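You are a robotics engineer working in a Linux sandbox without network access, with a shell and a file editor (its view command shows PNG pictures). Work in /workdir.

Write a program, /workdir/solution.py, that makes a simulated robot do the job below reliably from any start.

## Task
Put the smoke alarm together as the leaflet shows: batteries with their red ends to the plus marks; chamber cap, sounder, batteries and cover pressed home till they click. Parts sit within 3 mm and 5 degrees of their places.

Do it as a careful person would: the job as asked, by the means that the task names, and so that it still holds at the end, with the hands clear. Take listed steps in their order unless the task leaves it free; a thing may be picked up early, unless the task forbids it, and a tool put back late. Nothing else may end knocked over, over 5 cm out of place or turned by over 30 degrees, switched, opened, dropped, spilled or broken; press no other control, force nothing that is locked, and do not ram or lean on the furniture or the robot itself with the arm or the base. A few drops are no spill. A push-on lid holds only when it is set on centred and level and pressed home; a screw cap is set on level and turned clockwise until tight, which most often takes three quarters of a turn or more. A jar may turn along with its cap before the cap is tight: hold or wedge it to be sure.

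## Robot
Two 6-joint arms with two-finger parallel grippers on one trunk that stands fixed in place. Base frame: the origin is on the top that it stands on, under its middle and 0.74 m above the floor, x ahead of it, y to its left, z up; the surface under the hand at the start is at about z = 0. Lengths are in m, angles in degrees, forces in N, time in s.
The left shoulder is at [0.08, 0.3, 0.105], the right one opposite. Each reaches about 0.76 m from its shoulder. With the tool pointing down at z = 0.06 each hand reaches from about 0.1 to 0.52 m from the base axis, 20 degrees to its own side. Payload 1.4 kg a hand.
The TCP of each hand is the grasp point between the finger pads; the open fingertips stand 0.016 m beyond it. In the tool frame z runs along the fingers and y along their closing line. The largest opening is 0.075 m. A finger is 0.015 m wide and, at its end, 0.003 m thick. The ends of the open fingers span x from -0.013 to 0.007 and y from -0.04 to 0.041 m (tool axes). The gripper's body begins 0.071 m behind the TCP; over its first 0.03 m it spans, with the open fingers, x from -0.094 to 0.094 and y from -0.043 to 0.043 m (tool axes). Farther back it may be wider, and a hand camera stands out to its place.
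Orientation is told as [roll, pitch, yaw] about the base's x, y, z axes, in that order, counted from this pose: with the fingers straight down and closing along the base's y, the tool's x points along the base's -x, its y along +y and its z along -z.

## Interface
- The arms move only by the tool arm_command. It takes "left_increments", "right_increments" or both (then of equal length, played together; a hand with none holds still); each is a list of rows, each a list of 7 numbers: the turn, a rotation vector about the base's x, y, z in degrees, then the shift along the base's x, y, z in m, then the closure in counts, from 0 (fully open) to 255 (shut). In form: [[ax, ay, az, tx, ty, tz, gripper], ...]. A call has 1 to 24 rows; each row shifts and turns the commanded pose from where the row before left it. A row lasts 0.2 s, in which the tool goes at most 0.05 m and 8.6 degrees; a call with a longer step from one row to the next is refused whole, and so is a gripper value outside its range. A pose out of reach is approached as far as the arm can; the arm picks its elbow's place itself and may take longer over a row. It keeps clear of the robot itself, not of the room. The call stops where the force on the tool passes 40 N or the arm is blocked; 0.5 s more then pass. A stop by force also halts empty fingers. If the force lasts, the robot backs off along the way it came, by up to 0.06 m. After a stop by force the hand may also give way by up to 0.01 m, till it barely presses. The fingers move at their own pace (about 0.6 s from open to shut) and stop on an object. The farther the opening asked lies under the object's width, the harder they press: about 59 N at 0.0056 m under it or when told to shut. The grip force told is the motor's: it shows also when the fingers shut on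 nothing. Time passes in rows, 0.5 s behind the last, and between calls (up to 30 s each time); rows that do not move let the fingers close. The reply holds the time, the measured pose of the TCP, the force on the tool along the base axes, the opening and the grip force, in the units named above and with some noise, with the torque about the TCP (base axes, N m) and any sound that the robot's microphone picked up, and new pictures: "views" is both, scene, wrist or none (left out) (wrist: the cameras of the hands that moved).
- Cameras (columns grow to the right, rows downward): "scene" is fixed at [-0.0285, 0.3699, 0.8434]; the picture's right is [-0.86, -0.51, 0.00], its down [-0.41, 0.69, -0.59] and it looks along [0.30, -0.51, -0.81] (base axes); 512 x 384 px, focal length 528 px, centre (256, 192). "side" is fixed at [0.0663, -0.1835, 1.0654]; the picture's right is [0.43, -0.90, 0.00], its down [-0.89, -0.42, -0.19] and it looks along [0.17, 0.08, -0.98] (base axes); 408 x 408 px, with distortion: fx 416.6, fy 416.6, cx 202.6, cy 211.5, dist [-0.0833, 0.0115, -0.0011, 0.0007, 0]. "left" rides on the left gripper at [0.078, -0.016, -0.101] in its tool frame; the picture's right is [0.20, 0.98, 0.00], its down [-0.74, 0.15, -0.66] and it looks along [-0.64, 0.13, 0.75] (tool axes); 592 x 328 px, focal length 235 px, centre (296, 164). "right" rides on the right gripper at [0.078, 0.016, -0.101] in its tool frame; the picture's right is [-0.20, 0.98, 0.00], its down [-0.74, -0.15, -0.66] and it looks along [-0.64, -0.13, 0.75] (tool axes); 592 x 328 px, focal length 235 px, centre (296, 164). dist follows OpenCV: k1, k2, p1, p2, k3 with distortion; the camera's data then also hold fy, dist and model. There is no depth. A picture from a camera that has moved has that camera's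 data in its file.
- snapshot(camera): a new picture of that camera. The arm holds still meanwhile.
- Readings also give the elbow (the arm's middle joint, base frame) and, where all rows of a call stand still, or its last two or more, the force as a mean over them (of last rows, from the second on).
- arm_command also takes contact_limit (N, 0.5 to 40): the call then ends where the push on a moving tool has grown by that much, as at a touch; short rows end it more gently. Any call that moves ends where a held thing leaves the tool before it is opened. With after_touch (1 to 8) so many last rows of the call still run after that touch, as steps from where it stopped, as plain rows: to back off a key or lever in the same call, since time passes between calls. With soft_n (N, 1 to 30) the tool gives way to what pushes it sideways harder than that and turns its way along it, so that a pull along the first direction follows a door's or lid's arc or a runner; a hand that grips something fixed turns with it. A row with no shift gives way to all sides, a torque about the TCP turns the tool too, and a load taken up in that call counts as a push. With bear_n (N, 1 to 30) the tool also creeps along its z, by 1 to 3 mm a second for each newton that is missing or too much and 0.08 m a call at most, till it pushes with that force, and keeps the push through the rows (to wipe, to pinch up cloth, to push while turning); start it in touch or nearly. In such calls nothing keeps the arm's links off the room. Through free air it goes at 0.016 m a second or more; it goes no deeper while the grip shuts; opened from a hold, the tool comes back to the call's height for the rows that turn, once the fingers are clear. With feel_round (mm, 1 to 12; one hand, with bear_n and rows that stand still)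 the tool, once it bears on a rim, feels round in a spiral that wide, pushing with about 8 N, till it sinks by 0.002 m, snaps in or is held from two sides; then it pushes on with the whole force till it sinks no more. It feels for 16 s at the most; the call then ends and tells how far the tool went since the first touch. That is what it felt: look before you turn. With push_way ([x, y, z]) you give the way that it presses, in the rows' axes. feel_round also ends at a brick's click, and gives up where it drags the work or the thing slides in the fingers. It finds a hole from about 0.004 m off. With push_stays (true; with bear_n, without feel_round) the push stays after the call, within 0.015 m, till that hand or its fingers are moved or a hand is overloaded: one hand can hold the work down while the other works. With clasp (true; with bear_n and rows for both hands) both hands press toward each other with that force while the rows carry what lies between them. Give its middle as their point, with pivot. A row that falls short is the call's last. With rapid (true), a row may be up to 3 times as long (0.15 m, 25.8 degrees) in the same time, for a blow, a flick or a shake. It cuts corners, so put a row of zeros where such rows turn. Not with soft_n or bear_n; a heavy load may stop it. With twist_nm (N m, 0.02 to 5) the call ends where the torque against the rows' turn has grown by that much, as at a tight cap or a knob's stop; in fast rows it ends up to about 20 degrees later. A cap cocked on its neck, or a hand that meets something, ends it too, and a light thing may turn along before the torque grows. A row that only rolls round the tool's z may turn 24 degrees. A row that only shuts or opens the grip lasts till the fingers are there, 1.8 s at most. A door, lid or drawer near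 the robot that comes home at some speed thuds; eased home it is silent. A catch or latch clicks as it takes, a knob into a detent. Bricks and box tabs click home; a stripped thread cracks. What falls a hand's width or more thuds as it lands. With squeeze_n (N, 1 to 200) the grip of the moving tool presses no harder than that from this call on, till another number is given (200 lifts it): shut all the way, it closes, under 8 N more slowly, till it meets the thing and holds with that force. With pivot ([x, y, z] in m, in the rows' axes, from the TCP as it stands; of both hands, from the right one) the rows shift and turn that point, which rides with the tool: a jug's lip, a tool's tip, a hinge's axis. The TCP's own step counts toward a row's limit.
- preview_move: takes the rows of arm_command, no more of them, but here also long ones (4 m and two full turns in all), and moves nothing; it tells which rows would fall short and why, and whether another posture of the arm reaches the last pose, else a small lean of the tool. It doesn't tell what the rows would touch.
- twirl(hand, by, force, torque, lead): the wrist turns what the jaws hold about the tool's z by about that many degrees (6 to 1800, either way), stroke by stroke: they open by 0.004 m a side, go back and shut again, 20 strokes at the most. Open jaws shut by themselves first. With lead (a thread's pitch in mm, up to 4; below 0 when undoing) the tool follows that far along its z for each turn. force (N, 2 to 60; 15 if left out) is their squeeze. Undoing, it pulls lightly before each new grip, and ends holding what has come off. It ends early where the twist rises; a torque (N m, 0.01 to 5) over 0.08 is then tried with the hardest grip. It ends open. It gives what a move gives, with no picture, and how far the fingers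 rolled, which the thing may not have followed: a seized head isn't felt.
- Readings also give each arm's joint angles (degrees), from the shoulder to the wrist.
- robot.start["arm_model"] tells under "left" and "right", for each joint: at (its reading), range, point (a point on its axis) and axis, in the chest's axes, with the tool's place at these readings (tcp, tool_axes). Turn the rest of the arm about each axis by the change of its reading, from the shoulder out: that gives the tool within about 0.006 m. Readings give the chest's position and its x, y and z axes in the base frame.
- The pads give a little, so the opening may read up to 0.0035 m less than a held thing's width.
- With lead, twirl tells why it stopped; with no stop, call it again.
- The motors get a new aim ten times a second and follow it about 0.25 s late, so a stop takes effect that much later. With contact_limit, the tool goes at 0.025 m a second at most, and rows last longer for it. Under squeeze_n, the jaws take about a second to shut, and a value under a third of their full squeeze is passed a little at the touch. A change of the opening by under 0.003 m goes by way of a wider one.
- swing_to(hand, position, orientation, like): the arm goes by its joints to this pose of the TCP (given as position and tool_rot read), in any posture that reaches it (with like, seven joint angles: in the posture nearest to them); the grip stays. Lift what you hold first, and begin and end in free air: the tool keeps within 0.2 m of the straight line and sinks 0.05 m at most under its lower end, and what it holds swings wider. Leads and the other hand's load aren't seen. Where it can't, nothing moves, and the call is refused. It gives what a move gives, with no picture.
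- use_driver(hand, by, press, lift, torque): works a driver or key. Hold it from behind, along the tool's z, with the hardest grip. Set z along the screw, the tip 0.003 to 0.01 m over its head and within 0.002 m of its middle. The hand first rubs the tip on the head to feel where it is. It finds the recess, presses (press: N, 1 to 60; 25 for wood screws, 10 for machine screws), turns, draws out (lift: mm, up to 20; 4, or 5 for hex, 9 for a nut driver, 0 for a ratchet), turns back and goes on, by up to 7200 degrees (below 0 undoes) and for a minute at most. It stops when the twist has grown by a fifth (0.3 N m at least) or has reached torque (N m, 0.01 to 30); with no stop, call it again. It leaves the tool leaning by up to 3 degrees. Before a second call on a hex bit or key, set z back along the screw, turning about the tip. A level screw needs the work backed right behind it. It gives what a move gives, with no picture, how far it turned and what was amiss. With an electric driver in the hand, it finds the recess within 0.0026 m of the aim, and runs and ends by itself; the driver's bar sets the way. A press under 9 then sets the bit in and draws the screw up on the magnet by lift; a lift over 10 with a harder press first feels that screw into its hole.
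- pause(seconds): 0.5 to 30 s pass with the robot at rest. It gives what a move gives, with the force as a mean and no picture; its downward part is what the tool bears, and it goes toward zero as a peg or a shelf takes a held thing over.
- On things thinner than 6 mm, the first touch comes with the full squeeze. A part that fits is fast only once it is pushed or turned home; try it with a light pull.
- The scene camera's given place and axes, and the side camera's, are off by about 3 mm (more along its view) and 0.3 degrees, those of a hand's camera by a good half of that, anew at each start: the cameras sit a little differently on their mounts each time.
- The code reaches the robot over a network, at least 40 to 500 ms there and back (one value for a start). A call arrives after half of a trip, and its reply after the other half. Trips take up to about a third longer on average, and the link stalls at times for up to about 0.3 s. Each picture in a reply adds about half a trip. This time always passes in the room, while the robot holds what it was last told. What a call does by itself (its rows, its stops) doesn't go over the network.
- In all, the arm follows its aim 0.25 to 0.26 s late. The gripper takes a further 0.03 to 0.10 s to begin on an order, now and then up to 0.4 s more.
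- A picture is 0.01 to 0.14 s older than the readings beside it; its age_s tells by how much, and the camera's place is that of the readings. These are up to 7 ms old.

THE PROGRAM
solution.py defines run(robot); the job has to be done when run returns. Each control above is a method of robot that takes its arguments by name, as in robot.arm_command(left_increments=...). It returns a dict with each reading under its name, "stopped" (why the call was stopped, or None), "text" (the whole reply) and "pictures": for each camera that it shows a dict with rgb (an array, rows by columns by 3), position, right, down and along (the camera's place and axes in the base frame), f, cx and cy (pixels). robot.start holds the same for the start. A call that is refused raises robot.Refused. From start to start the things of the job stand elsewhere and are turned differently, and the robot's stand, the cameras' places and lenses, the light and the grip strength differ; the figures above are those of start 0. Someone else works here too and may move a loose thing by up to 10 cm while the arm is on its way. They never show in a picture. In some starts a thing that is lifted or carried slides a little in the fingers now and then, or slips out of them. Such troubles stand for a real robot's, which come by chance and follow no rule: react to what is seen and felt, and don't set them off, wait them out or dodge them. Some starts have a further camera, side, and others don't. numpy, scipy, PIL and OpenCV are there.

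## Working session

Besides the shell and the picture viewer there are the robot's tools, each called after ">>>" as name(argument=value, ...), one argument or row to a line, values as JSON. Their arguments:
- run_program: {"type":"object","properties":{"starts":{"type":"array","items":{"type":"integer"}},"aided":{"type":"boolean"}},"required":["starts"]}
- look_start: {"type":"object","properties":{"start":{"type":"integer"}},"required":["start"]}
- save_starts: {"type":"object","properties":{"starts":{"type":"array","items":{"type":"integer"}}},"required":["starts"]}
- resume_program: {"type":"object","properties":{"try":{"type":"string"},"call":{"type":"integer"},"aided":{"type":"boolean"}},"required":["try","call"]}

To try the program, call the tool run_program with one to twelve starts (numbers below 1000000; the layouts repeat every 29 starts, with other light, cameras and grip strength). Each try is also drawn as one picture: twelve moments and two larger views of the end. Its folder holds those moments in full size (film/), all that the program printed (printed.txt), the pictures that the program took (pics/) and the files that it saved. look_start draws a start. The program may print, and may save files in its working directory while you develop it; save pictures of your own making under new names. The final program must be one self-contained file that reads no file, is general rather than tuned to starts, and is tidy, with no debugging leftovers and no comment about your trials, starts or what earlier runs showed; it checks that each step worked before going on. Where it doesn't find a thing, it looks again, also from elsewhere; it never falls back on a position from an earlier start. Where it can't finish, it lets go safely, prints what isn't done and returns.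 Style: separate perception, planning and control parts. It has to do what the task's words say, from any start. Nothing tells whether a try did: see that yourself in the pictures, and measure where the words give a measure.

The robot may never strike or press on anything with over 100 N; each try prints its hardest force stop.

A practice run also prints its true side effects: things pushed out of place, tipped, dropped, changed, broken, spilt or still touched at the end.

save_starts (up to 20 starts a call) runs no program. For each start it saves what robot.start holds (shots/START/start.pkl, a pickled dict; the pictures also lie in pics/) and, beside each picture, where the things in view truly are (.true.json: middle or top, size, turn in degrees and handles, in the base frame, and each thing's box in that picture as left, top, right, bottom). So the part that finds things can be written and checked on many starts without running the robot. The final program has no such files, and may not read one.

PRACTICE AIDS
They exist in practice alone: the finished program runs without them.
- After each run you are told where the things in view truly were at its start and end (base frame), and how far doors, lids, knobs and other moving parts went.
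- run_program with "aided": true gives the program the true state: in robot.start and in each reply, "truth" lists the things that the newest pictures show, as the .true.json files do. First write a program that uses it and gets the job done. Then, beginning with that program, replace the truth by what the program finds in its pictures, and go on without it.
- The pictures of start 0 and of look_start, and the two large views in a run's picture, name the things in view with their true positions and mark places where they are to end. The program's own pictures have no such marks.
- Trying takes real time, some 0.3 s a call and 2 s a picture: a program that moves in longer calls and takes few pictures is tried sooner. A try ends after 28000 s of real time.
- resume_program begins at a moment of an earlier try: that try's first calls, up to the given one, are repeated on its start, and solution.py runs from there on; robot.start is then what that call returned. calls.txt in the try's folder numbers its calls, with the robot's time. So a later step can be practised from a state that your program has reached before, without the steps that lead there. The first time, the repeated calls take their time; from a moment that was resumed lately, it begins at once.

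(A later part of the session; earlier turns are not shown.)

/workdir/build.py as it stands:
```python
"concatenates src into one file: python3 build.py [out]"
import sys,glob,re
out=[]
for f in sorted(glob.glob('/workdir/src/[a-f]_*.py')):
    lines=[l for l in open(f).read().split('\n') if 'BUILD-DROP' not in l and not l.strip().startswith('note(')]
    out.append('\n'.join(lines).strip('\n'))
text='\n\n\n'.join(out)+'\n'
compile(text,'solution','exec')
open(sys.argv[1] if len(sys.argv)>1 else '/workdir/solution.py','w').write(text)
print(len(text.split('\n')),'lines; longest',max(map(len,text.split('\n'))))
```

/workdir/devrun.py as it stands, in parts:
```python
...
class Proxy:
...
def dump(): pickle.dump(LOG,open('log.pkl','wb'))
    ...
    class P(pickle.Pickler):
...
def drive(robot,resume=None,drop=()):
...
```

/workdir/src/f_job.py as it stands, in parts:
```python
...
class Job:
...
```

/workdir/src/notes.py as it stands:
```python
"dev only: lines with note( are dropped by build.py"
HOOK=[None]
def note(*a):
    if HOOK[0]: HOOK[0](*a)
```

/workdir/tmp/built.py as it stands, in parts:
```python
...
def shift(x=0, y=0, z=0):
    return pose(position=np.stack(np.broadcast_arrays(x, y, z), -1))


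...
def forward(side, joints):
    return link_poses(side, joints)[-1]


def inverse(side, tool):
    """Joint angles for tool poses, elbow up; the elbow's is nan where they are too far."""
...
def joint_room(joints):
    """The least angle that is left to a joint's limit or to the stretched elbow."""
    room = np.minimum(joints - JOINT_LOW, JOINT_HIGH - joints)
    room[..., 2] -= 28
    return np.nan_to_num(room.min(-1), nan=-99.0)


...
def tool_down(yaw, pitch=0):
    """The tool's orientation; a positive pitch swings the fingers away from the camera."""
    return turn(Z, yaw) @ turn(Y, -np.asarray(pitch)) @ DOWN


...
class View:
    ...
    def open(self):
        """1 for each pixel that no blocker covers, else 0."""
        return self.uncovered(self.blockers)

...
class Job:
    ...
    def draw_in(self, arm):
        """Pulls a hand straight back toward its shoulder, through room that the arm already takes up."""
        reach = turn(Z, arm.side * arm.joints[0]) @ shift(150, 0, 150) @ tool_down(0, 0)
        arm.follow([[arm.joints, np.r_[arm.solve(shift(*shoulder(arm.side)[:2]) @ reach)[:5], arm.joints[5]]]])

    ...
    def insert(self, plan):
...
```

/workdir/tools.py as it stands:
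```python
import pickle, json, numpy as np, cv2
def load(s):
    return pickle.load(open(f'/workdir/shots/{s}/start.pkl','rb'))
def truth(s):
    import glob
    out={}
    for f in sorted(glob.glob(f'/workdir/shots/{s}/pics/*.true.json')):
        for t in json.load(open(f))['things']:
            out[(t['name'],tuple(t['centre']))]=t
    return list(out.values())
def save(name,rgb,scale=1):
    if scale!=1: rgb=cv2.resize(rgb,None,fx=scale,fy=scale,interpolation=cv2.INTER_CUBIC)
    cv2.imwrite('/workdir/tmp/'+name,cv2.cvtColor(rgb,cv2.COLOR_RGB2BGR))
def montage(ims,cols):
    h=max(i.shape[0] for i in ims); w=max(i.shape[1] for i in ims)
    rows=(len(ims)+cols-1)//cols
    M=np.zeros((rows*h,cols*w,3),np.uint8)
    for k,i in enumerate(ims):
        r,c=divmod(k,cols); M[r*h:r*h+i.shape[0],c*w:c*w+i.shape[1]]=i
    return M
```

```bash
cd /workdir; cat runs/019_start25/dev.txt | cut -c1-260 | head -90
```

```text
6 stock first board:2/2(t0.6,d20) screen:1(t0.6,d20) cap:None sounder:0(t0.6,d16) plunger:8(t0.6,d19) battery:0/0(t0.8,d10) battery:2/3(t0.8,d10) cover:1(t0.9,d10) rest:1(t0.8,d11) leaflet:2
checkpoint 6
===== circuit board
16 calibrated right [-0.54 -0.84  0.2  -0.62 -1.99  1.7  -1.06 -5.3  -1.03 -0.29  0.01]
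28 calibrated left [ 0.53  0.26  0.92  1.95  1.45 -3.06 10.73 -3.97 -0.27  0.22 -0.24]
28 t=92 cpu=126 PLAN left circuit board RELAY from [-138.  426.    0.] to [-105.  315.    0.] merit 20.1 open 55 tips [  0. -32.  12.] cost 0.0
31 stock hover board:2/1(t0.8,d4) screen:1(t0.6,d20) cap:4(t0.8,d4) sounder:8(t0.9,d5) plunger:2(t0.9,d5) battery:4/-2(t0.6,d7) battery:3/0(t0.8,d7) cover:1(t0.3,d10) rest:3(t0.8,d5) leaflet:2
31 look circuit board [ 0.35  0.47 -1.12  0.69  0.03  0.21] 0.94 
33 look circuit board [-0.87 -0.34 -0.23  0.25  0.02 -0.25] 0.96 
35 look circuit board [-0.26 -0.37  0.28  0.18 -0.07 -0.01] 0.94 
40  hold [-0.18  0.18 -0.1  -0.06 -0.18 -0.09] 0.90 at [31.21 16.35 27.36] open 29.9 true [-139.6  426.5   30. ] yaw -10.0 tilt 0
43  hold [-0.02  0.04  0.01 -0.03 -0.03  0.03] 0.91 at [31.19 16.39 27.38] open 29.9 true [-105.1  317.4   26. ] yaw -179.0 tilt 1
44    lower [-0.68  0.81  8.84  0.13  0.17  0.01] F [-1.   2.2 -0.4]
45    lower [0.66 0.64 5.81 0.27 0.14 0.21] F [ 0.  -0.7  1.2]
46    lower [-0.54 -0.49  2.71 -0.03  0.06 -0.08] F [0.1 0.5 1.8]
47    lower [0.28 0.52 0.31 0.05 0.12 0.12] F [-1.1  0.7  2.7]
48    lower [-0.54 -0.07  0.43 -0.04  0.06  0.02] F [ 0.4 -0.3  4.9]
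49    lower [-0.57  0.07  0.31  0.05  0.11  0.02] F [-0.5  0.7  5.2]
51 t=162 cpu=218 PLAN left circuit board RELAY from [-105.  315.    0.] to [  0. 350.   0.] merit 20.6 open 55 tips [  0. -32.  12.] cost 0.0
54 stock hover board:2/0(t0.9,d4) screen:1(t0.6,d6) cap:4(t0.8,d4) sounder:2(t0.9,d5) plunger:2(t0.9,d5) battery:4/-2(t0.6,d7) battery:3/0(t0.8,d7) cover:1(t0.3,d10) rest:3(t0.8,d5) leaflet:2
54 look circuit board [0.1  0.3  0.44 0.06 0.28 0.66] 0.94 
56 look circuit board [-0.46 -0.31  0.01 -0.    0.01 -0.21] 0.93 
58 look circuit board [-1.24 -1.03  0.04 -0.06 -0.02 -0.31] 0.92 
67  hold [ 1.31  0.34 -0.31  0.08 -0.15 -0.53] 0.90 at [26.04 22.87 26.79] open 28.9 true [-106.1  318.4   29. ] yaw -180.0 tilt 0
70  hold [ 0.05 -0.09 -0.05 -0.02  0.02 -0.05] 0.88 at [26.09 22.78 26.75] open 28.9 true [ -0.9 348.9  27. ] yaw -45.0 tilt 1
71    lower [-1.66 -0.55 10.65  0.02 -0.13 -0.03] F [ 0.1 -0.1  1.7]
72    lower [-1.9   1.53  5.81  0.58  0.7   0.18] F [-2.1  1.4 -0.8]
73    lower [-1.15 -1.71  2.23  0.01  0.16  0.08] F [ 3.  -1.7 -0.4]
74    lower [-1.92 -0.36 -0.19  0.11  0.17  0.18] F [ 3.2 -2.2  0.2]
75    lower [-0.93  0.04 -1.08 -0.11  0.18 -0.12] F [ 0.5 -0.4  2.6]
76    lower [-0.84  0.24 -1.38 -0.11  0.18 -0.12] F [ 0.1 -1.1  3.6]
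77    lower [-1.33 -0.13 -1.89 -0.1   0.18 -0.12] F [ 0.2 -0.4  4.4]
79 t=235 cpu=230 PLAN left circuit board RELAY from [  0. 350.   0.] to [-105.  210.    0.] merit 21.8 open 55 tips [  0. -32.  12.] cost 0.0
82 stock hover board:0/0(t0.9,d4) screen:1(t0.6,d6) cap:4(t0.8,d4) sounder:3(t0.9,d4) plunger:2(t0.9,d5) battery:4/-2(t0.6,d7) battery:3/0(t0.8,d7) cover:1(t0.3,d10) rest:3(t0.8,d5) leaflet:2
82 look circuit board [-0.61  0.4  -1.65  0.34 -0.16 -0.17] 0.96 
84 look circuit board [-0.28 -0.57 -0.27  0.15 -0.06 -0.01] 0.92 
86 look circuit board [-0.13 -0.1  -0.06  0.09 -0.08  0.11] 0.90 
90  hold [ 0.23  0.25 -0.26 -0.16 -0.09 -0.16] 0.86 at [33.32  8.69 26.38] open 29.1 true [  1.1 349.9  29. ] yaw -44.0 tilt 0
92  hold [ 0.06  0.   -0.08 -0.08  0.13 -0.05] 0.89 at [33.37  8.69 26.3 ] open 29.0 true [-104.5  210.4   29. ] yaw -89.0 tilt 0
93    lower [-0.43  0.67 12.88  0.24  0.09  0.21] F [-0.1  1.8  0.4]
94    lower [0.06 0.69 9.51 0.14 0.07 0.21] F [ 1.2 -3.5  0.2]
95    lower [-0.33 -0.87  6.14 -0.17  0.07  0.01] F [ 0.3 -0.6  0. ]
96    lower [ 0.66  0.31  3.64 -0.08  0.11  0.11] F [-0.8  0.6  0.5]
97    lower [-0.77 -0.2   2.94  0.05  0.05 -0.19] F [-0.3  2.   0.2]
98    lower [-0.16 -0.13  1.02  0.15  0.08 -0.09] F [ 0.7 -1.5  4.9]
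99    lower [ 0.68  0.04  1.09 -0.14 -0.01  0.01] F [ 0.3 -2.   1.4]
100    lower [-0.04 -0.13  0.29 -0.14 -0.01 -0.09] F [ 0.4 -0.8  3.9]
101    lower [-0.52 -0.33  0.38 -0.14 -0.02 -0.09] F [-0.5 -0.1  3.6]
102    lower [ 0.52  0.16  0.49 -0.14 -0.02  0.11] F [-1.5  1.3  3.9]
104 t=283 cpu=333 PLAN left circuit board RELAY from [-105.  210.    0.] to [ 70. 210.   0.] merit 18.6 open 55 tips [  0. -32.  12.] cost 0.0
107 stock hover board:6/0(t0.9,d4) screen:2(t0.7,d5) cap:5(t0.8,d4) sounder:3(t0.9,d4) plunger:2(t0.9,d5) battery:4/-2(t0.6,d7) battery:3/0(t0.8,d7) cover:1(t0.3,d10) rest:3(t0.8,d5) leaflet:2
107 look circuit board [ 0.23  4.12  1.86 -0.25  0.11 -0.53] 0.94 
109 look circuit board [ 0.42  0.7  -0.88  0.    0.07  0.33] 0.95 
111 look circuit board [-0.35  0.34  0.06 -0.02  0.2   0.07] 0.94 
118  hold [ 0.28  0.32 -0.57 -0.06 -0.13 -0.25] 0.86 at [ 30.76 -15.72  28.1 ] open 29.8 true [-104.5  211.4   29. ] yaw -89.0 tilt 0
120  hold [ 0.06  0.01 -0.11 -0.04  0.15 -0.06] 0.87 at [ 30.82 -15.71  27.99] open 29.8 true [ 65.5 210.6  24. ] yaw -90.0 tilt 3
121    lower [ 0.   -1.84 12.78 -0.42 -0.62 -0.26] F [-4.5  5.3 -0.9]
122    lower [-0.36 -2.95  5.43  0.05  0.03 -0.18] F [-2.7  4.6 -0.6]
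123    lower [ 0.65 -0.13  0.9   0.27  0.03  0.01] F [-1.   0.8 -0.8]
124    lower [-0.53 -1.53  1.   -0.09 -0.23 -0.18] F [ 4.8 -5.2  2. ]
125    lower [-0.16 -0.59 -0.36 -0.05 -0.14 -0.08] F [ 2.4 -3.9  4.5]
126    lower [ 0.42 -0.23  0.51 -0.09 -0.23  0.02] F [ 4.1 -7.3  4.5]
127    lower [-0.29 -0.57 -0.53 -0.   -0.05 -0.08] F [-2.   1.   1.8]
128    lower [-0.24 -0.08  0.74 -0.05 -0.37 -0.08] F [ 3.5 -5.1  2.4]
129    lower [-0.52 -0.03 -0.29  0.04 -0.19 -0.08] F [-2.4  2.   1.3]
130    lower [ 1.12 -1.02  0.08 -0.01 -0.27 -0.08] F [-3.6  4.5 -0.4]
131    lower [ 0.41 -2.28  0.46 -0.14 -0.32 -0.17] F [ 3.9 -5.4  3.1]
133 t=362 cpu=348 PLAN left circuit board RELAY from [ 70. 210.   0.] to [-105.  210.    0.] merit 20.4 open 55 tips [  0. -32.  12.] cost 0.0
137 stock hover board:1/-1(t0.9,d4) screen:2(t0.7,d5) cap:5(t0.8,d4) sounder:0(t0.9,d4) plunger:2(t0.9,d5) battery:4/-2(t0.6,d7) battery:3/0(t0.8,d7) cover:1(t0.3,d10) rest:3(t0.8,d5) leaflet:3
137 look circuit board [ 0.61  0.8  -0.71  0.4  -0.03 -1.73] 0.95 
139 look circuit board [-1.92 -1.74 -0.58  0.24 -0.1  -0.36] 0.94 
141 look circuit board [-0.5  -0.35 -0.06  0.17 -0.22 -0.01] 0.85 
148  hold [ 0.32  0.94 -1.04 -0.1   0.4   0.13] 0.85 at [-19.46  23.02  27.93] open 29.0 true [ 67.4 208.6  35. ] yaw -91.0 tilt 0
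151  hold [ 0.16 -0.06 -0.41 -0.02  0.01  0.07] 0.89 at [-19.3   22.96  27.52] open 29.0 true [-103.5  211.4   28. ] yaw 136.0 tilt 1
152    lower [ 0.79  0.9  12.58  0.25  0.19  0.14] F [-2.3  4.9 -0.9]
153    lower [-0.18 -0.43 11.44  0.06  0.08 -0.06] F [ 0.2 -2.4 -0.4]
154    lower [-0.13 -0.37  9.72 -0.14 -0.03 -0.05] F [ 0.7 -2.6  1. ]
155    lower [-0.56  0.18  5.84 -0.14 -0.03 -0.15] F [0.5 0.1 1.5]
156    lower [0.45 1.48 2.09 0.45 0.21 0.04] F [-2.4  5.2 -0.4]
157    lower [ 0.08 -1.18  1.25 -0.14 -0.02 -0.25] F [ 0.4 -1.6  0.8]
158    lower [-0.7  -1.31  0.86 -0.24 -0.03 -0.25] F [0.7 0.7 5. ]
159    lower [ 0.37 -0.49  0.51 -0.14  0.08 -0.05] F [-0.8  1.8  4.5]
161 t=418 cpu=428 PLAN left circuit board RELAY from [-105.  210.    0.] to [105. 210.   0.] merit 19.2 open 55 tips [  0. -32.  12.] cost 0.0
164 stock hover board:2/0(t0.9,d4) screen:0(t0.7,d4) cap:5(t0.8,d4) sounder:2(t0.9,d4) plunger:1(t0.9,d5) battery:4/-2(t0.6,d7) battery:3/0(t0.8,d7) cover:1(t0.3,d10) rest:3(t0.8,d5) leaflet:3
164 look circuit board [-0.43  1.3   0.82 -0.05 -0.07 -0.69] 0.93 
166 look circuit board [-0.22 -0.56 -0.24  0.07 -0.08 -0.15] 0.90 
168 look circuit board [-1.47 -0.51 -0.26 -0.11  0.1  -0.09] 0.89 
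172  hold [-0.09  0.02 -0.5  -0.04  0.05  0.67] 0.84 at [-24.75  16.05  27.28] open 30.0 true [-103.5  210.4   28. ] yaw 135.0 tilt 0
176  hold [ 0.03 -0.04 -0.05 -0.06  0.05  0.13] 0.84 at [-24.72  16.01  27.23] open 30.0 true [103.5 211.4  27. ] yaw -90.0 tilt 1
177    lower [-0.65  0.67  7.8   0.19  0.46 -0.23] F [-0.7 -0.6 -0.9]
```

```bash
cd /workdir; cat runs/019_start12/dev.txt | cut -c1-300 | tail -n +1 | grep -v lower | head -90
```

```text
6 stock first board:3/0(t0.8,d14) screen:3(t0.5,d14) cap:3(t0.7,d16) sounder:1(t0.8,d12) plunger:4(t0.8,d17) battery:1/1(t0.8,d14) battery:0/2(t0.8,d16) cover:1(t0.9,d14) rest:1(t0.8,d14) leaflet:0
checkpoint 6
===== circuit board
15 calibrated right [-0.3  -0.75 -1.29  4.23 -0.26 -1.39 11.82  2.2  -8.36 -0.51  0.21]
15 t=37 cpu=19 PLAN right circuit board final from [-33. 224.  -0.] to [ 0.  0. 31.] merit 20.6 open 55 tips [  0. -32.  12.] cost 0.0
18 stock hover board:5/0(t0.8,d4) screen:3(t0.5,d14) cap:1(t0.8,d7) sounder:5(t0.8,d4) plunger:5(t0.9,d5) battery:3/1(t0.8,d6) battery:3/-1(t0.9,d5) cover:1(t0.9,d14) rest:1(t0.8,d14) leaflet:2
18 look circuit board [-1.84 -1.34  1.64  0.44  0.12  0.18] 0.97 
20 look circuit board [-0.02  0.22 -0.37  0.04  0.05 -0.05] 0.94 
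22 look circuit board [ 0.28  0.28 -0.2   0.18  0.03 -0.07] 0.92 
25  hold [ 0.19 -0.32 -0.49  0.05 -0.03 -0.33] 0.90 at [-28.62  -8.29  27.51] open 28.7 true [-32.  220.6  27. ] yaw -156.0 tilt 0
27  hold [-0.08 -0.12  0.12  0.06 -0.01  0.09] 0.87 at [-28.7   -8.4   27.63] open 28.7 true [-0.8 -2.4 62. ] yaw -90.0 tilt 1
27  bearings [-1.33 -0.55  0.58 -0.1   0.2   0.01]
29  hold [-0.11 -0.02  0.15  0.05 -0.06  0.01] 0.82 at [-28.81  -8.43  27.78] open 28.7 true [ 0.2 -2.4 54. ] yaw -90.0 tilt 0
29  bearings [-0.06 -0.04  0.09 -0.01  0.04 -0.11]
36  hold [-0.27 -0.04  0.11  0.04 -0.26 -0.01] 0.83 at [-29.08  -8.47  27.88] open 28.7 true [ 0.2 -2.4 43. ] yaw -90.0 tilt 0
36  bearings [-0.04 -0.45  0.37  0.03 -0.07  0.01]
36    seated [ 0.46 -0.67  0.49  0.03  0.07 -0.25] F [-0.3  0.   2.3]
39  bearings [-0.03  0.81 -0.36 -0.14 -0.31  0.02]
39 look circuit board [ 0.17 -0.41  0.42  0.06 -0.26 -0.02] 0.86 true [ 0.2 -2.4 43. ] yaw -90.0 tilt 0
checkpoint 39
===== insect screen
39 t=84 cpu=24 PLAN right insect screen final from [-175.   16.    0.] to [  0. -32.  38.] merit 12.7 open 62 tips [0. 0. 2.] cost 3.0
42 stock hover screen:4(t0.7,d4) cap:1(t0.8,d7) sounder:5(t0.8,d4) plunger:5(t0.9,d5) battery:3/1(t0.8,d6) battery:3/-1(t0.9,d5) cover:1(t0.9,d14) rest:1(t0.8,d14) leaflet:?
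42 look insect screen [ 0.17 -0.02  1.03  0.01 -0.02 -0.  ] 0.83 
   ! 43 arm_command None ["right hand out of reach, approached as far as the arm can: row 7 (row 7: the arm would meet the robot's body; short by 0.006 m and 0.0 degrees)"]
43 Setback: the right hand met something
44 t=97 cpu=26 PLAN right insect screen final from [-177.   16.    1.] to [  0. -32.  38.] merit 1.0 open 62 tips [0. 0. 2.] cost 6.0
   ! 45 arm_command None ["right hand out of reach, approached as far as the arm can: row 1 (row 1: the arm would meet the robot's body; short by 0.025 m and 0.0 degrees)"]
45 Setback: the right arm was stopped on its way
46 t=100 cpu=26 PLAN right insect screen final from [-177.   16.    1.] to [  0. -32.  38.] merit 0.1 open 48 tips [0. 0. 2.] cost 6.0
47 Setback: there is no free way for the right arm
48 t=105 cpu=29 PLAN right insect screen final from [-177.   16.    1.] to [  0. -32.  38.] merit -3.8 open 48 tips [0. 0. 2.] cost 3.0
50 stock hover screen:4(t0.7,d4) cap:1(t0.8,d7) sounder:5(t0.8,d4) plunger:5(t0.9,d5) battery:3/1(t0.8,d6) battery:3/-1(t0.9,d5) cover:1(t0.9,d14) rest:1(t0.8,d14) leaflet:?
50 look insect screen [ 0.25 -0.34  1.29  0.04 -0.06 -0.  ] 0.83 
   ! 51 arm_command None ["right hand out of reach, approached as far as the arm can: row 5 (row 5: the arm would meet the robot's body; short by 0.01 m and 0.0 degrees)"]
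51 Setback: the right hand met something
52 t=113 cpu=30 PLAN right insect screen final from [-177.   16.    1.] to [  0. -32.  38.] merit -7.2 open 62 tips [0. 0. 2.] cost 6.0
55 stock hover screen:5(t0.7,d4) cap:1(t0.8,d7) sounder:5(t0.8,d4) plunger:5(t0.9,d5) battery:3/1(t0.8,d6) battery:3/-1(t0.9,d5) cover:1(t0.9,d14) rest:1(t0.8,d14) leaflet:?
55 look insect screen [ 0.81  0.27  0.45  0.14 -0.24 -0.  ] 0.96 
   ! 56 arm_command None ["right hand out of reach, approached as far as the arm can: row 5 (row 5: the arm would meet the robot's body; short by 0.005 m and 0.0 degrees)"]
56 Setback: the right hand met something
57 t=122 cpu=32 PLAN right insect screen final from [-177.   16.    0.] to [  0. -32.  38.] merit -13.5 open 48 tips [0. 0. 2.] cost 6.0
   ! 59 arm_command None ["right hand out of reach, approached as far as the arm can: row 4 (row 4: the arm would meet the robot's body; short by 0.001 m and 6.0 degrees)"]
59 Setback: the right arm was stopped on its way
60 t=126 cpu=32 PLAN right insect screen final from [-177.   16.    0.] to [  0. -32.  38.] merit -17.6 open 62 tips [0. 0. 2.] cost 3.0
63 stock hover screen:3(t0.7,d4) cap:1(t0.8,d7) sounder:5(t0.8,d4) plunger:5(t0.9,d5) battery:3/1(t0.8,d6) battery:3/-1(t0.9,d5) cover:1(t0.9,d14) rest:1(t0.8,d14) leaflet:?
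63 look insect screen [ 0.03  0.    1.34  0.07 -0.09 -0.  ] 0.85 
   ! 64 arm_command None ["right hand out of reach, approached as far as the arm can: row 2 (row 2: the arm would meet the robot's body; short by 0.003 m and 0.0 degrees)"]
64 Setback: the right hand met something
65 t=134 cpu=34 PLAN right insect screen final from [-177.   16.    1.] to [  0. -32.  38.] merit -12.0 open 48 tips [0. 0. 2.] cost 6.0
66 Setback: there is no free way for the right arm
67 t=139 cpu=36 PLAN right insect screen final from [-177.   16.    1.] to [  0. -32.  38.] merit -24.0 open 48 tips [0. 0. 2.] cost 6.0
67 Setback: there is no free way for the right arm
68 t=143 cpu=38 PLAN right insect screen final from [-177.   16.    1.] to [  0. -32.  38.] merit -24.6 open 54 tips [0. 0. 2.] cost 6.0
   ! 70 arm_command None ["right hand out of reach, approached as far as the arm can: row 3 (row 3: the arm would meet the robot's body; short by 0.002 m and 6.0 degrees)"]
70 Setback: the right arm was stopped on its way
71 t=147 cpu=38 PLAN right insect screen final from [-177.   16.    1.] to [  0. -32.  38.] merit -25.9 open 62 tips [0. 0. 2.] cost 6.0
74 stock hover screen:4(t0.7,d4) cap:1(t0.8,d7) sounder:5(t0.8,d4) plunger:5(t0.9,d5) battery:3/1(t0.8,d6) battery:3/-1(t0.9,d5) cover:1(t0.9,d14) rest:1(t0.8,d14) leaflet:?
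74 look insect screen [ 0.68  0.47  0.08  0.14 -0.25  0.  ] 0.95 
   ! 75 arm_command None ["right hand out of reach, approached as far as the arm can: row 2 (row 2: the arm would meet the robot's body; short by 0.004 m and 0.0 degrees)"]
75 Setback: the right hand met something
76 t=156 cpu=40 PLAN right insect screen final from [-177.   16.    0.] to [  0. -32.  38.] merit -34.1 open 48 tips [0. 0. 2.] cost 3.0
79 stock hover screen:3(t0.7,d4) cap:1(t0.8,d7) sounder:5(t0.8,d4) plunger:5(t0.9,d5) battery:3/1(t0.8,d6) battery:3/-1(t0.9,d5) cover:1(t0.9,d14) rest:1(t0.8,d14) leaflet:?
79 look insect screen [ 0.25 -0.16  0.87  0.05 -0.11 -0.  ] 0.81 
   ! 80 arm_command None ["right hand out of reach, approached as far as the arm can: row 5 (row 5: the arm would meet the robot's body; short by 0.009 m and 0.0 degrees)"]
80 Setback: the right hand met something
81 t=165 cpu=42 PLAN right insect screen final from [-176.   16.    1.] to [  0. -32.  38.] merit -38.9 open 62 tips [0. 0. 2.] cost 6.0
84 stock hover screen:4(t0.7,d4) cap:1(t0.8,d7) sounder:5(t0.8,d4) plunger:5(t0.9,d5) battery:3/1(t0.8,d6) battery:3/-1(t0.9,d5) cover:1(t0.9,d14) rest:1(t0.8,d14) leaflet:?
84 look insect screen [ 0.68 -0.17  0.56  0.14 -0.27  0.  ] 0.93 
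   ! 85 arm_command None ["right hand out of reach, approached as far as the arm can: row 2 (row 2: the arm would meet the robot's body; short by 0.004 m and 0.0 degrees)"]
85 Setback: the right hand met something
86 t=173 cpu=43 PLAN right insect screen final from [-176.   16.    1.] to [  0. -32.  38.] merit -44.8 open 48 tips [0. 0. 2.] cost 6.0
89 stock hover screen:4(t0.7,d4) cap:1(t0.8,d7) sounder:5(t0.8,d4) plunger:5(t0.9,d5) battery:3/1(t0.8,d6) battery:3/-1(t0.9,d5) cover:1(t0.9,d14) rest:1(t0.8,d14) leaflet:?
89 look insect screen [ 0.61 -0.2   0.48 -0.   -0.22 -0.  ] 0.93 
   ! 90 arm_command None ["right hand out of reach, approached as far as the arm can: row 2 (row 2: the arm would meet the robot's body; short by 0.004 m and 0.0 degrees)"]
90 Setback: the right hand met something
Traceback (most recent call last):
  File "/workdir/devrun.py", line 86, in drive
    k==7 and report(job,R);checkpoint(job,R,k);say('=====',st[0].name);job.install(*st)
                                                                       ~~~~~~~~~~~^^^^^
  File "/workdir/src/f_job.py", line 302, in install
    raise Setback("the %s could not be fitted" % part.name)
a_geometry.Setback: the insect screen could not be fitted

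TRUE board[ 0. -2. 43.] y-90 t0 z[30. 56.];
END calls 93 t 185.6 cpu 44.96949797
```

```bash
cd /workdir; grep -v -E "lower|press|bearings| hold" runs/019_start7/dev.txt | cut -c1-260 | head -70; sed -n 20,100p runs/019_start4/dev.txt | cut -c1-150 | head -64
```

```text
6 stock first board:5/0(t0.7,d26) screen:4(t0.5,d22) cap:2(t0.5,d24) sounder:3(t0.7,d20) plunger:4(t0.8,d18) battery:1/0(t0.7,d15) battery:2/-10(t0.7,d22) cover:5(t0.8,d22) rest:None leaflet:?
checkpoint 6
===== circuit board
15 calibrated left [-0.55 -0.42  0.3  -1.88 -2.9  -2.45 -7.84 -0.82  2.83  0.38  0.14]
15 t=40 cpu=18 PLAN left circuit board final from [ 58. 404.   0.] to [ 0.  0. 31.] merit 20.2 open 55 tips [  0. -32.  12.] cost 0.0
18 stock hover board:4/0(t0.7,d4) screen:3(t0.7,d4) cap:4(t0.8,d10) sounder:2(t0.9,d5) plunger:3(t0.8,d4) battery:4/0(t0.7,d4) battery:2/-10(t0.7,d22) cover:1(t0.8,d12) rest:10(t0.8,d5) leaflet:?
18 look circuit board [-4.51  1.78  5.96  0.5  -0.31  0.65] 0.93 
20 look circuit board [-0.78 -0.24  0.59  0.18  0.04  0.14] 0.93 
22 look circuit board [ 1.63 -1.15  0.39  0.23 -0.1  -0.26] 0.95 
37    seated [-0.5  -0.14  1.04 -0.01  0.18  0.17] F [1.5 0.  1.6]
40 look circuit board [-0.16 -0.05  0.19 -0.48  0.02  0.12] 0.83 true [ 0.7  3.4 43. ] yaw -90.0 tilt 0
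checkpoint 40
===== insect screen
40 t=87 cpu=24 PLAN left insect screen final from [ 26. 258.   0.] to [ -0. -32.  38.] merit 18.2 open 62 tips [0. 0. 2.] cost 0.0
43 stock hover screen:1(t0.7,d4) cap:4(t0.8,d7) sounder:2(t0.9,d5) plunger:3(t0.8,d4) battery:4/0(t0.7,d4) battery:2/-10(t0.7,d22) cover:1(t0.8,d12) rest:10(t0.8,d5) leaflet:2
43 look insect screen [-0.62 -0.47  3.42  0.08 -0.03 -0.  ] 0.95 
45 look insect screen [ 0.22 -0.39  0.08  0.25 -0.    0.  ] 0.94 
47 look insect screen [-0.16 -0.1   0.29  0.06  0.12  0.  ] 0.95 
66    seated [ 2.54 -1.93  3.33  0.46  0.25 -0.52] F [-0.7 -0.7  3.5]
69 look insect screen [0. 0. 0. 0. 0. 0.] 0.00 true [  0.7 -29.6  42. ] yaw -59.0 tilt 0
checkpoint 69
===== chamber cap
69 t=132 cpu=28 PLAN left chamber cap final from [255. 207.   0.] to [ -0. -32.  48.] merit 8.9 open 62 tips [0.  0.  3.5] cost 6.0
73 stock hover cap:5(t0.8,d4) sounder:6(t0.9,d5) plunger:3(t0.8,d4) battery:4/0(t0.7,d4) battery:2/-10(t0.7,d22) cover:1(t0.8,d12) rest:10(t0.8,d5) leaflet:7
73 look chamber cap [ 0.05 -0.33  2.86 -0.05  0.09  0.  ] 0.92 
75 look chamber cap [ 0.14 -0.98  0.06 -0.04  0.04 -0.  ] 0.82 
77 look chamber cap [-0.35  0.28 -0.2  -0.   -0.01  0.  ] 0.70 
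   ! 101 arm_command None ['heard: snap']
104    seated [ 0.34 -1.07 -0.42 -0.28 -0.53  0.05] F [-0.3  0.8  2.8]
107 look chamber cap [-0.11 -0.11  0.24 -0.14  0.06  0.92] 0.79 true [  0.7 -27.6  53. ] yaw 59.0 tilt 0
checkpoint 107
===== sounder
107 t=196 cpu=33 PLAN left sounder final from [ -9. 190.  -0.] to [-0. 32. 33.] merit 18.4 open 54 tips [0. 0. 4.] cost 0.0
110 stock hover sounder:4(t0.9,d4) plunger:3(t0.8,d4) battery:4/0(t0.7,d4) battery:2/-10(t0.7,d22) cover:1(t0.8,d12) rest:10(t0.8,d5) leaflet:7
110 look sounder [-0.32 -0.22  0.6   0.16 -0.04 -0.  ] 1.00 
112 look sounder [-0.22 -0.32  0.43  0.12 -0.12 -0.  ] 0.99 
114 look sounder [ 0.18 -1.1   0.31  0.12 -0.09 -0.  ] 0.97 
   ! 128 arm_command None ['heard: snap']
134    seated [ 0.44 -0.33  0.96 -0.04 -0.22 -0.07] F [-1.2  0.5  1.1]
137 look sounder [ 0.57 -0.15  0.11  0.06  0.02 -0.  ] 0.97 true [ 0.7 34.4 40. ] yaw -127.0 tilt 0
checkpoint 137
===== plunger
137 t=241 cpu=37 PLAN left plunger final from [-112.  128.   -0.] to [-0.  0. 37.] merit 21.0 open 40 tips [ 0.  0. 22.] cost 0.0
140 stock hover plunger:1(t0.8,d4) battery:4/0(t0.7,d4) battery:2/-10(t0.7,d22) cover:1(t0.8,d12) rest:10(t0.8,d5) leaflet:7
140 look plunger [ 1.37  0.58 -3.09  0.08 -0.1   0.  ] 1.00 
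142 look plunger [ 0.37 -0.09  0.52  0.08 -0.17 -0.  ] 1.00 
144 look plunger [-0.25 -0.09  0.18  0.    0.    0.  ] 0.98 
160    seated [-0.16 -0.39  1.64  0.54  0.11 -0.25] F [ 2.8 -1.4  0.1]
163 look plunger [-0.36  0.76  1.32  0.4  -0.44  0.  ] 1.00 true [ 0.7  3.4 58. ] yaw 22.0 tilt 0
checkpoint 163
===== battery
163 t=281 cpu=42 PLAN left battery RELAY from [-185.  -37.   -0.] to [-140. -175.   -0.] merit 21.5 open 38 tips [0.  0.  2.5] cost 3.0
166 stock hover battery:3/0(t0.7,d4) battery:2/-10(t0.7,d22) cover:1(t0.8,d12) rest:10(t0.8,d5) leaflet:?
166 look battery [-0.76  1.44  3.82  0.17  0.07 -0.32] 0.92 
168 look battery [-0.1  -0.3  -1.5  -0.18 -0.07  0.11] 0.96 
170 look battery [ 0.03 -0.34 -0.79 -0.18 -0.07 -0.19] 0.91 
186 t=320 cpu=44 PLAN left battery final from [-140. -175.   -0.] to [44.  1. 30.] merit 17.7 open 38 tips [0.  0.  2.5] cost 0.0
190 stock hover battery:5/1(t0.9,d4) battery:2/-10(t0.7,d22) cover:1(t0.8,d12) rest:6(t0.8,d4) leaflet:7
190 look battery [ 0.8   0.92  2.23  0.02 -0.02  1.6 ] 0.94 
192 look battery [ 0.98  0.89  0.19  0.03 -0.03  0.22] 0.93 
194 look battery [ 0.26  0.07 -0.12  0.01 -0.01  0.1 ] 0.90 
   ! 215 arm_command None ['heard: snap']
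218    seated [-0.25  0.67  2.24  0.61  0.02 -0.39] F [ 1.2 -0.7  2. ]
221 look battery [-0.09 -0.41  0.99  0.3  -0.   -0.16] 0.85 true [44.7  3.4 37. ] yaw -90.0 tilt 3
checkpoint 221
===== battery
233 calibrated right [ 0.79 -0.23  0.3  -0.1   2.07  0.11 -1.84  0.86 -2.22 -0.44 -0.88]
233 Setback: the battery is out of reach
233 Setback: the battery is out of reach
233 Setback: the battery is out of reach
45  hold [-0.02  0.11 -0.11  0.15  0.02 -0.05] 0.70 at [-21.5   -8.21  36.76] open 29.1 true [ 8.8 -1.8 49. ] yaw -90.0 tilt 0
45  bearings [ 0.23 -1.17 -0.15  0.06  0.08 -0.25]
45    seated [ 1.05 -2.02  7.84 -0.08 -0.42 -0.08] F [ 1.1 -2.   5.3]
47  hold [-0.16 -0.    0.13  0.17 -0.16  0.06] 0.72 at [-21.66  -8.21  36.89] open 29.1 true [ 6.8 -0.8 53. ] yaw -89.0 tilt 0
47  bearings [ 0.82  0.04 -0.14  0.02 -0.18  0.  ]
50    lower [ 0.98  0.75 10.31  0.07 -0.32  0.26] F [ 1.6 -0.6 -0.4]
51    lower [ 0.45 -0.6   8.96  0.03 -0.05 -0.02] F [-0.3  1.   2.2]
52    lower [ 0.62  0.98  8.47  0.26 -0.19  0.13] F [ 1.2 -1.2  5.5]
53    lower [ 0.85  0.43  8.59  0.27 -0.2  -0.07] F [0.4 0.2 5.1]
54  hold [ 0.07  0.04 -0.02  0.11  0.14 -0.05] 0.71 at [-21.58  -8.17  36.87] open 29.1 true [ 7.8  1.2 50. ] yaw -89.0 tilt 0
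54  bearings [-0.87  1.1   0.19  0.06  0.17  0.28]
54    seated [-0.29  1.46  8.81  0.22 -0.18  0.2 ] F [ 0.1 -0.6  5.7]
56  hold [-0.11 -0.1   0.01  0.02 -0.16 -0.06] 0.73 at [-21.7   -8.27  36.87] open 29.1 true [ 7.8 -0.8 52. ] yaw -90.0 tilt 1
56  bearings [ 0.41  0.4  -0.26 -0.12 -0.15  0.05]
60    lower [ 0.05 -0.02  8.27 -0.12 -0.1   0.48] F [1.7 0.1 0.3]
61    lower [ 0.38 -0.37  7.83 -0.22 -0.12  0.46] F [ 1.6 -1.1  3.3]
62    lower [ 0.14 -0.81  7.68 -0.18 -0.13  0.06] F [-0.1 -1.4  1.8]
63  hold [0.03 0.08 0.03 0.05 0.11 0.04] 0.71 at [-21.66  -8.19  36.91] open 29.1 true [ 8.8 -1.8 49. ] yaw -90.0 tilt 1
63  bearings [-0.27 -1.39  0.17 -0.02  0.15 -0.22]
63    seated [ 1.27 -2.13  7.8  -0.31 -0.04 -0.21] F [ 1.3 -1.2  2.9]
65  hold [-0.12 -0.03  0.04  0.03 -0.17 -0.01] 0.72 at [-21.79  -8.22  36.95] open 29.1 true [ 5.8 -0.8 53. ] yaw -89.0 tilt 1
65  bearings [ 0.71  0.02 -0.05 -0.09 -0.14 -0.09]
68    lower [-0.47  0.13  8.92 -0.04  0.06  0.  ] F [-0.1 -0.1  1.6]
69    lower [ 0.15  1.38  8.39  0.28 -0.07  0.06] F [ 0.9 -0.5  3.2]
70    lower [ 0.76 -0.05  8.51  0.28 -0.08 -0.24] F [0.2 0.  4.7]
71  hold [ 0.13  0.02 -0.04  0.05  0.16 -0.02] 0.72 at [-21.66  -8.2   36.9 ] open 29.1 true [ 5.8  1.2 50. ] yaw -89.0 tilt 1
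71  bearings [-1.02  1.19  0.13  0.17  0.12  0.22]
71    seated [-1.93  1.08  8.75  0.32 -0.05 -0.02] F [0.7 0.  5.2]
73  hold [-0.16 -0.07  0.04  0.04 -0.18  0.  ] 0.72 at [-21.82  -8.27  36.95] open 29.1 true [ 5.8  1.2 52. ] yaw -89.0 tilt 1
73  bearings [ 0.36  0.03 -0.07  0.04 -0.11  0.03]
75    lower [ 0.95 -0.5   9.27 -0.02 -0.16 -0.25] F [ 1.9 -1.  -0.6]
76    lower [ 1.05 -0.07  9.08 -0.01 -0.16 -0.25] F [-0.1 -1.3  3.8]
77    lower [ 1.4  -0.4   8.35  0.01 -0.25 -0.39] F [ 2.1 -0.8  5.6]
78    lower [ 1.23  0.05  8.44  0.01 -0.25 -0.29] F [ 1.  -0.8  4.6]
79    lower [ 1.51 -1.4   8.28 -0.02 -0.16 -0.45] F [1.1 0.5 5.1]
80  hold [-0.17  0.01 -0.22  0.05 -0.32 -0.08] 0.72 at [-22.    -8.25  36.73] open 29.1 true [ 8.8  0.2 50. ] yaw -90.0 tilt 1
80  bearings [-0.12 -0.43  0.16 -0.04  0.02 -0.16]
80    seated [ 1.25  0.29  8.73  0.36 -0.11 -0.44] F [ 0.1 -0.1  5.2]
82  hold [ 0.01 -0.02 -0.13  0.07 -0.09  0.04] 0.75 at [-21.98  -8.27  36.59] open 29.1 true [ 6.8 -0.8 53. ] yaw -90.0 tilt 1
82  bearings [ 0.22  0.49 -0.07  0.    0.04  0.15]
86    lower [ 0.44 -0.25  8.47  0.01 -0.15 -0.01] F [0.2 1.1 0.6]
87    lower [ 0.5   0.1   8.24  0.09 -0.22  0.27] F [1. 0. 2.]
88    lower [ 0.11 -0.58  4.24 -0.32  0.16 -0.09] F [0.4 0.6 1.4]
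89    lower [ 0.37  0.21  3.5  -0.19 -0.01 -0.05] F [0.9 0.2 0.9]
90    lower [ 0.69  0.33  1.9  -0.09 -0.08  0.02] F [2.2 0.1 3.8]
91  hold [-0.48 -0.19  0.16  0.23 -0.29 -0.26] 0.78 at [-22.46  -8.47  36.75] open 29.1 true [ 8.8 -1.8 43. ] yaw -89.0 tilt 1
91  bearings [-0.16 -1.15  0.28 -0.17  0.04 -0.23]
91    seated [ 0.7  -1.86  2.1   0.1  -0.26 -0.06] F [ 0.4 -0.3  4.3]
94  bearings [ 0.21  0.14 -0.24 -0.04 -0.29  0.08]
94 look circuit board [ 0.39 -0.52  0.79  0.08 -0.26  0.29] 0.81 true [ 7.8 -1.8 43. ] yaw -89.0 tilt 0
checkpoint 94
===== insect screen
94 t=143 cpu=32 PLAN right insect screen final from [-174.  104.   -0.] to [  1. -33.  38.] merit 17.8 open 62 tips [0. 0. 2.] cost 0.0
98 stock hover screen:8(t0.8,d4) cap:8(t0.8,d8) sounder:8(t0.8,d9) plunger:6(t0.8,d4) battery:6/1(t0.8,d12) battery:7/1(t0.8,d5) cover:11(t0.9,d17) re
98 look insect screen [ 0.17  0.27  0.64 -0.04  0.14  0.  ] 0.96 
100 look insect screen [-0.35  0.6   0.06  0.26  0.01 -0.  ] 0.99 
102 look insect screen [-0.17 -0.18  0.33 -0.09  0.07  0.  ] 1.00 
107  hold [-0.02  0.11 -0.13 -0.03 -0.02 -0.  ] 0.88 at [ 2.71 -0.28 17.74] open 37.1 true [-169.4  102.8   22. ] yaw -26.0 tilt 0
109  hold [ 0.43 -0.02 -0.58 -0.02  0.42 -0.  ] 0.88 at [ 3.14 -0.3  17.15] open 37.1 true [  7.9 -30.8  73. ] yaw -26.0 tilt 1
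109  bearings [-0.2   1.7  -1.    0.48  0.15  0.31]
111  hold [ 0.21  0.12 -0.4  -0.03  0.29  0.  ] 0.95 at [ 3.35 -0.18 16.75] open 37.1 true [  8.9 -33.8  65. ] yaw -27.0 tilt 1
111  bearings [-0.24 -0.09  0.32  0.12  0.1  -0.01]
115    lower [ 1.72  0.38 20.54 -0.01 -0.22  0.33] F [0.7 0.  0.8]
116    lower [-1.26 -0.17 16.7  -0.11  0.19  0.41] F [ 0.6 -0.1 -1.3]
```

```bash
cd /workdir
grep -l preview_move runs/*/*.py runs/*/calls.txt 2>/dev/null | head; grep -h -m3 "preview" runs/00*/printed.txt | head -5
cat > solution.py <<'EOF'
import sys; sys.path.insert(0,'/workdir')
from devrun import *
def run(robot):
    job=Job(robot)
    for a in job.bench.arms: job.draw_in(a)
    a=job.bench.arms[1]
    T0=forward(a.side,a.aim)
    for x,y,z,yaw in ((46,-175,60,90),(46,-175,18,90),(46,-175,18,0),(46,-175,18,180),(100,-5,18,45),(60,-100,18,90),(60,-100,200,90)):
        T=shift(x,y,z)@tool_down(yaw);s=gap(T0,T)
        t=time.time();r=robot.preview_move(right_increments=[[*map(float,s[3:]),*map(float,s[:3]/1000),0]])
        print(x,y,z,yaw,inverse(1,T),time.time()-t,{k:v for k,v in r.items() if k!='pictures'})
EOF
```

```text
(no output)
```

>>> run_program(
  starts=[12],
)

```text
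start 12: the program ran to its end; ended at 6 s after 9 calls; force stops 0; side effects: none; picture: runs/020_start12/film.png
truly, at the start (base frame, m): circuit board middle [0.189, 0.034, 0.013], turned -156.0 degrees; insect screen middle [0.046, -0.175, 0.005], turned -90.0 degrees; red test plunger middle [0.101, -0.063, 0.022], turned 109.0 degrees; chamber cap middle [0.329, 0.036, 0.006], turned -162.0 degrees; sounder middle [0.082, 0.09, 0.008], turned 163.0 degrees; blue battery middle [0.242, -0.445, 0.007], turned 151.0 degrees; blue battery middle [0.304, -0.337, 0.007], turned -52.0 degrees; alarm cover middle [0.296, -0.591, 0.027], turned 160.0 degrees; leaflet middle [0.519, -0.107, 0.133], turned -88.0 degrees; battery rest middle [0.165, -0.375, 0.006], turned -90.0 degrees
truly, at the end (base frame, m): circuit board middle [0.189, 0.034, 0.013], turned -156.0 degrees; insect screen middle [0.046, -0.175, 0.005], turned -90.0 degrees; red test plunger middle [0.101, -0.063, 0.022], turned 109.0 degrees; chamber cap middle [0.329, 0.036, 0.006], turned -162.0 degrees; sounder middle [0.082, 0.09, 0.008], turned 163.0 degrees; blue battery middle [0.242, -0.445, 0.007], turned 151.0 degrees; blue battery middle [0.304, -0.337, 0.007], turned -52.0 degrees; alarm cover middle [0.296, -0.591, 0.027], turned 160.0 degrees; battery rest middle [0.165, -0.375, 0.006], turned -90.0 degrees; leaflet middle [0.519, -0.107, 0.133], turned -88.0 degrees
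out the base axes)", 'right hand would fall short': "row 1 (row 1: the arm would meet the robot's body; short by 0.167 m and 61.0 degrees; no clear posture reaches the last pose from here; it does with the tool turned by [0.0, -30.0, 0.0] degrees about the base axes)"}
46 -175 18 0 [ 76.5  -30.05 151.18  58.86  90.    76.5 ] 0.42041015625 {'stopped': None, 'text': "right hand would fall short: row 1 (row 1: the arm would meet the robot's body; short by 0.132 m and 0.0 degrees; no clear posture reaches the last pose from here)", 'right hand would fall short': "row 1 (row 1: the arm would meet the robot's body; short by 0.132 m and 0.0 degrees; no clear posture reaches the last pose from here)"}
46 -175 18 180 [114.89 -27.26 149.87  57.39  90.   -65.11] 1.0542855262756348 {'stopped': None, 'text': "right hand would fall short: row 1 (row 1: the arm would meet the robot's body; short by 0.146 m and 108.0 degrees; no clear posture reaches the last pose from here)", 'right hand would fall short': "row 1 (row 1: the arm would meet the robot's body; short by 0.146 m and 108.0 degrees; no clear posture reaches the last pose from here)"}
100 -5 18 45 [ 77.7   17.94 108.67  53.39  90.    32.7 ] 0.3524644374847412 {'stopped': None, 'text': 'every row is in reach', 'every row is in reach': ''}
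60 -100 18 90 [ 90.    -0.57 130.38  50.19  90.     0.  ] 0.4596078395843506 {'stopped': None, 'text': "right hand would fall short: row 1 (row 1: the arm would meet the robot's body; short by 0.028 m and 9.0 degrees; no clear posture reaches the last pose from here; it does with the tool turned by [0.0, 30.0, 0.0] degrees about the base axes)", 'right hand would fall short': "row 1 (row 1: the arm would meet the robot's body; short by 0.028 m and 9.0 degrees; no clear posture reaches the last pose from here; it does with the tool turned by [0.0, 30.0, 0.0] degrees about the base axes)"}
60 -100 200 90 [90.   -3.87 91.09 92.78 90.    0.  ] 0.4949486255645752 {'stopped': None, 'text': 'right hand would fall short: row 1 (row 1: joint 4 at its end (1 is at the shoulder); short by 0.2 m and 70.0 degrees; no clear posture reaches the last pose from here; it does with the tool turned by [11.0, 11.0, 0.0] degrees about the base axes)', 'right hand would fall short': 'row 1 (row 1: joint 4 at its end (1 is at the shoulder); short by 0.2 m and 70.0 degrees; no clear posture reaches the last pose from here; it does with the tool turned by [11.0, 11.0, 0.0] degrees about the base axes)'}
```

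```bash
cd /workdir; cat > solution.py <<'EOF'
import sys; sys.path.insert(0,'/workdir')
from devrun import *
def run(robot):
    job=Job(robot)
    for a in job.bench.arms: job.draw_in(a)
    rng=np.random.default_rng(0);out=[]
    for a,N in zip(job.bench.arms,(120,450)):
        n=0
        while n<N:
            x,y,z=rng.uniform((-30,-290,14),(130,110,110));y*=a.side
            T=shift(x,y,z)@tool_down(rng.uniform(0,360),rng.uniform(-32,32));q=inverse(a.side,T)
            if joint_room(q)<2: continue
            n+=1
            mid=np.r_[np.minimum(q[0],35),(q[1:]+a.aim[1:])/2];mid[5]=q[5]
            Q=np.vstack([np.linspace(a.aim,mid,7),np.linspace(mid,q,18)[1:]]);P=forward(a.side,Q);S=gap(P[:-1],P[1:])
            try: r=robot.preview_move(**{a.name+'_increments':[[*map(float,s[3:]),*map(float,s[:3]/1000),0] for s in S]})['text']
            except robot.Refused as e: r='REF '+str(e)
            out.append((a.side,Q,r))
    pickle.dump(out,open('probe.pkl','wb'))
EOF
```

```text
(no output)
```

>>> run_program(
  starts=[12],
  aided=true,
)

```text
start 12: the program ran to its end; ended at 95 s after 572 calls; force stops 0; side effects: none; picture: runs/021_start12/film.png
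truly, at the start (base frame, m): circuit board middle [0.189, 0.034, 0.013], turned -156.0 degrees; insect screen middle [0.046, -0.175, 0.005], turned -90.0 degrees; red test plunger middle [0.101, -0.063, 0.022], turned 109.0 degrees; chamber cap middle [0.329, 0.036, 0.006], turned -162.0 degrees; sounder middle [0.082, 0.09, 0.008], turned 163.0 degrees; blue battery middle [0.242, -0.445, 0.007], turned 151.0 degrees; blue battery middle [0.304, -0.337, 0.007], turned -52.0 degrees; alarm cover middle [0.296, -0.591, 0.027], turned 160.0 degrees; leaflet middle [0.519, -0.107, 0.133], turned -88.0 degrees; battery rest middle [0.165, -0.375, 0.006], turned -90.0 degrees
truly, at the end (base frame, m): circuit board middle [0.189, 0.034, 0.013], turned -156.0 degrees; insect screen middle [0.046, -0.175, 0.005], turned -90.0 degrees; red test plunger middle [0.101, -0.063, 0.022], turned 109.0 degrees; chamber cap middle [0.329, 0.036, 0.006], turned -162.0 degrees; sounder middle [0.082, 0.09, 0.008], turned 163.0 degrees; blue battery middle [0.242, -0.445, 0.007], turned 151.0 degrees; blue battery middle [0.304, -0.337, 0.007], turned -52.0 degrees; alarm cover middle [0.296, -0.591, 0.027], turned 160.0 degrees; battery rest middle [0.165, -0.375, 0.006], turned -90.0 degrees; leaflet middle [0.519, -0.107, 0.133], turned -88.0 degrees
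```

```bash
cd /workdir; cat > p0.py <<'EOF'
from dv import *
import re,collections
D=pickle.load(open('runs/021_start12/probe.pkl','rb'))
print(collections.Counter(re.sub(r'[-\d.]+','#',r)[:110] for _,_,r in D).most_common(12))
for _,_,r in D[:8]: print(r)
EOF
python3 p0.py
```

```text
[('every row is in reach', 243), ("right hand would fall short: row #, # (row #: the arm would meet the robot's body; short by # m and # degrees;", 47), ("right hand would fall short: row #, #, # (row #: the arm would meet the robot's body; short by # m and # degre", 45), ("right hand would fall short: row #, #, #, # (row #: the arm would meet the robot's body; short by # m and # de", 41), ("right hand would fall short: row #, #, #, #, # (row #: the arm would meet the robot's body; short by # m and #", 30), ("right hand would fall short: row # (row #: the arm would meet the robot's body; short by # m and # degrees; no", 28), ("right hand would fall short: row #, #, #, #, #, # (row #: the arm would meet the robot's body; short by # m an", 27), ("left hand would fall short: row #, #, # (row #: the arm would meet the robot's body; short by # m and # degree", 12), ("left hand would fall short: row #, #, #, # (row #: the arm would meet the robot's body; short by # m and # deg", 10), ("right hand would fall short: row #, #, #, #, #, #, #, # (row #: the arm would meet the robot's body; short by ", 10), ("left hand would fall short: row # (row #: the arm would meet the robot's body; short by # m and # degrees; no ", 9), ("left hand would fall short: row #, #, #, #, # (row #: the arm would meet the robot's body; short by # m and # ", 9)]
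every row is in reach
every row is in reach
every row is in reach
every row is in reach
every row is in reach
left hand would fall short: row 21, 22, 23 (row 21: the arm would meet the robot's body; short by 0.004 m and 2.0 degrees; no clear posture reaches the last pose from here; it does with the tool turned by [3.0, 14.0, 4.0] degrees about the base axes)
every row is in reach
every row is in reach
```

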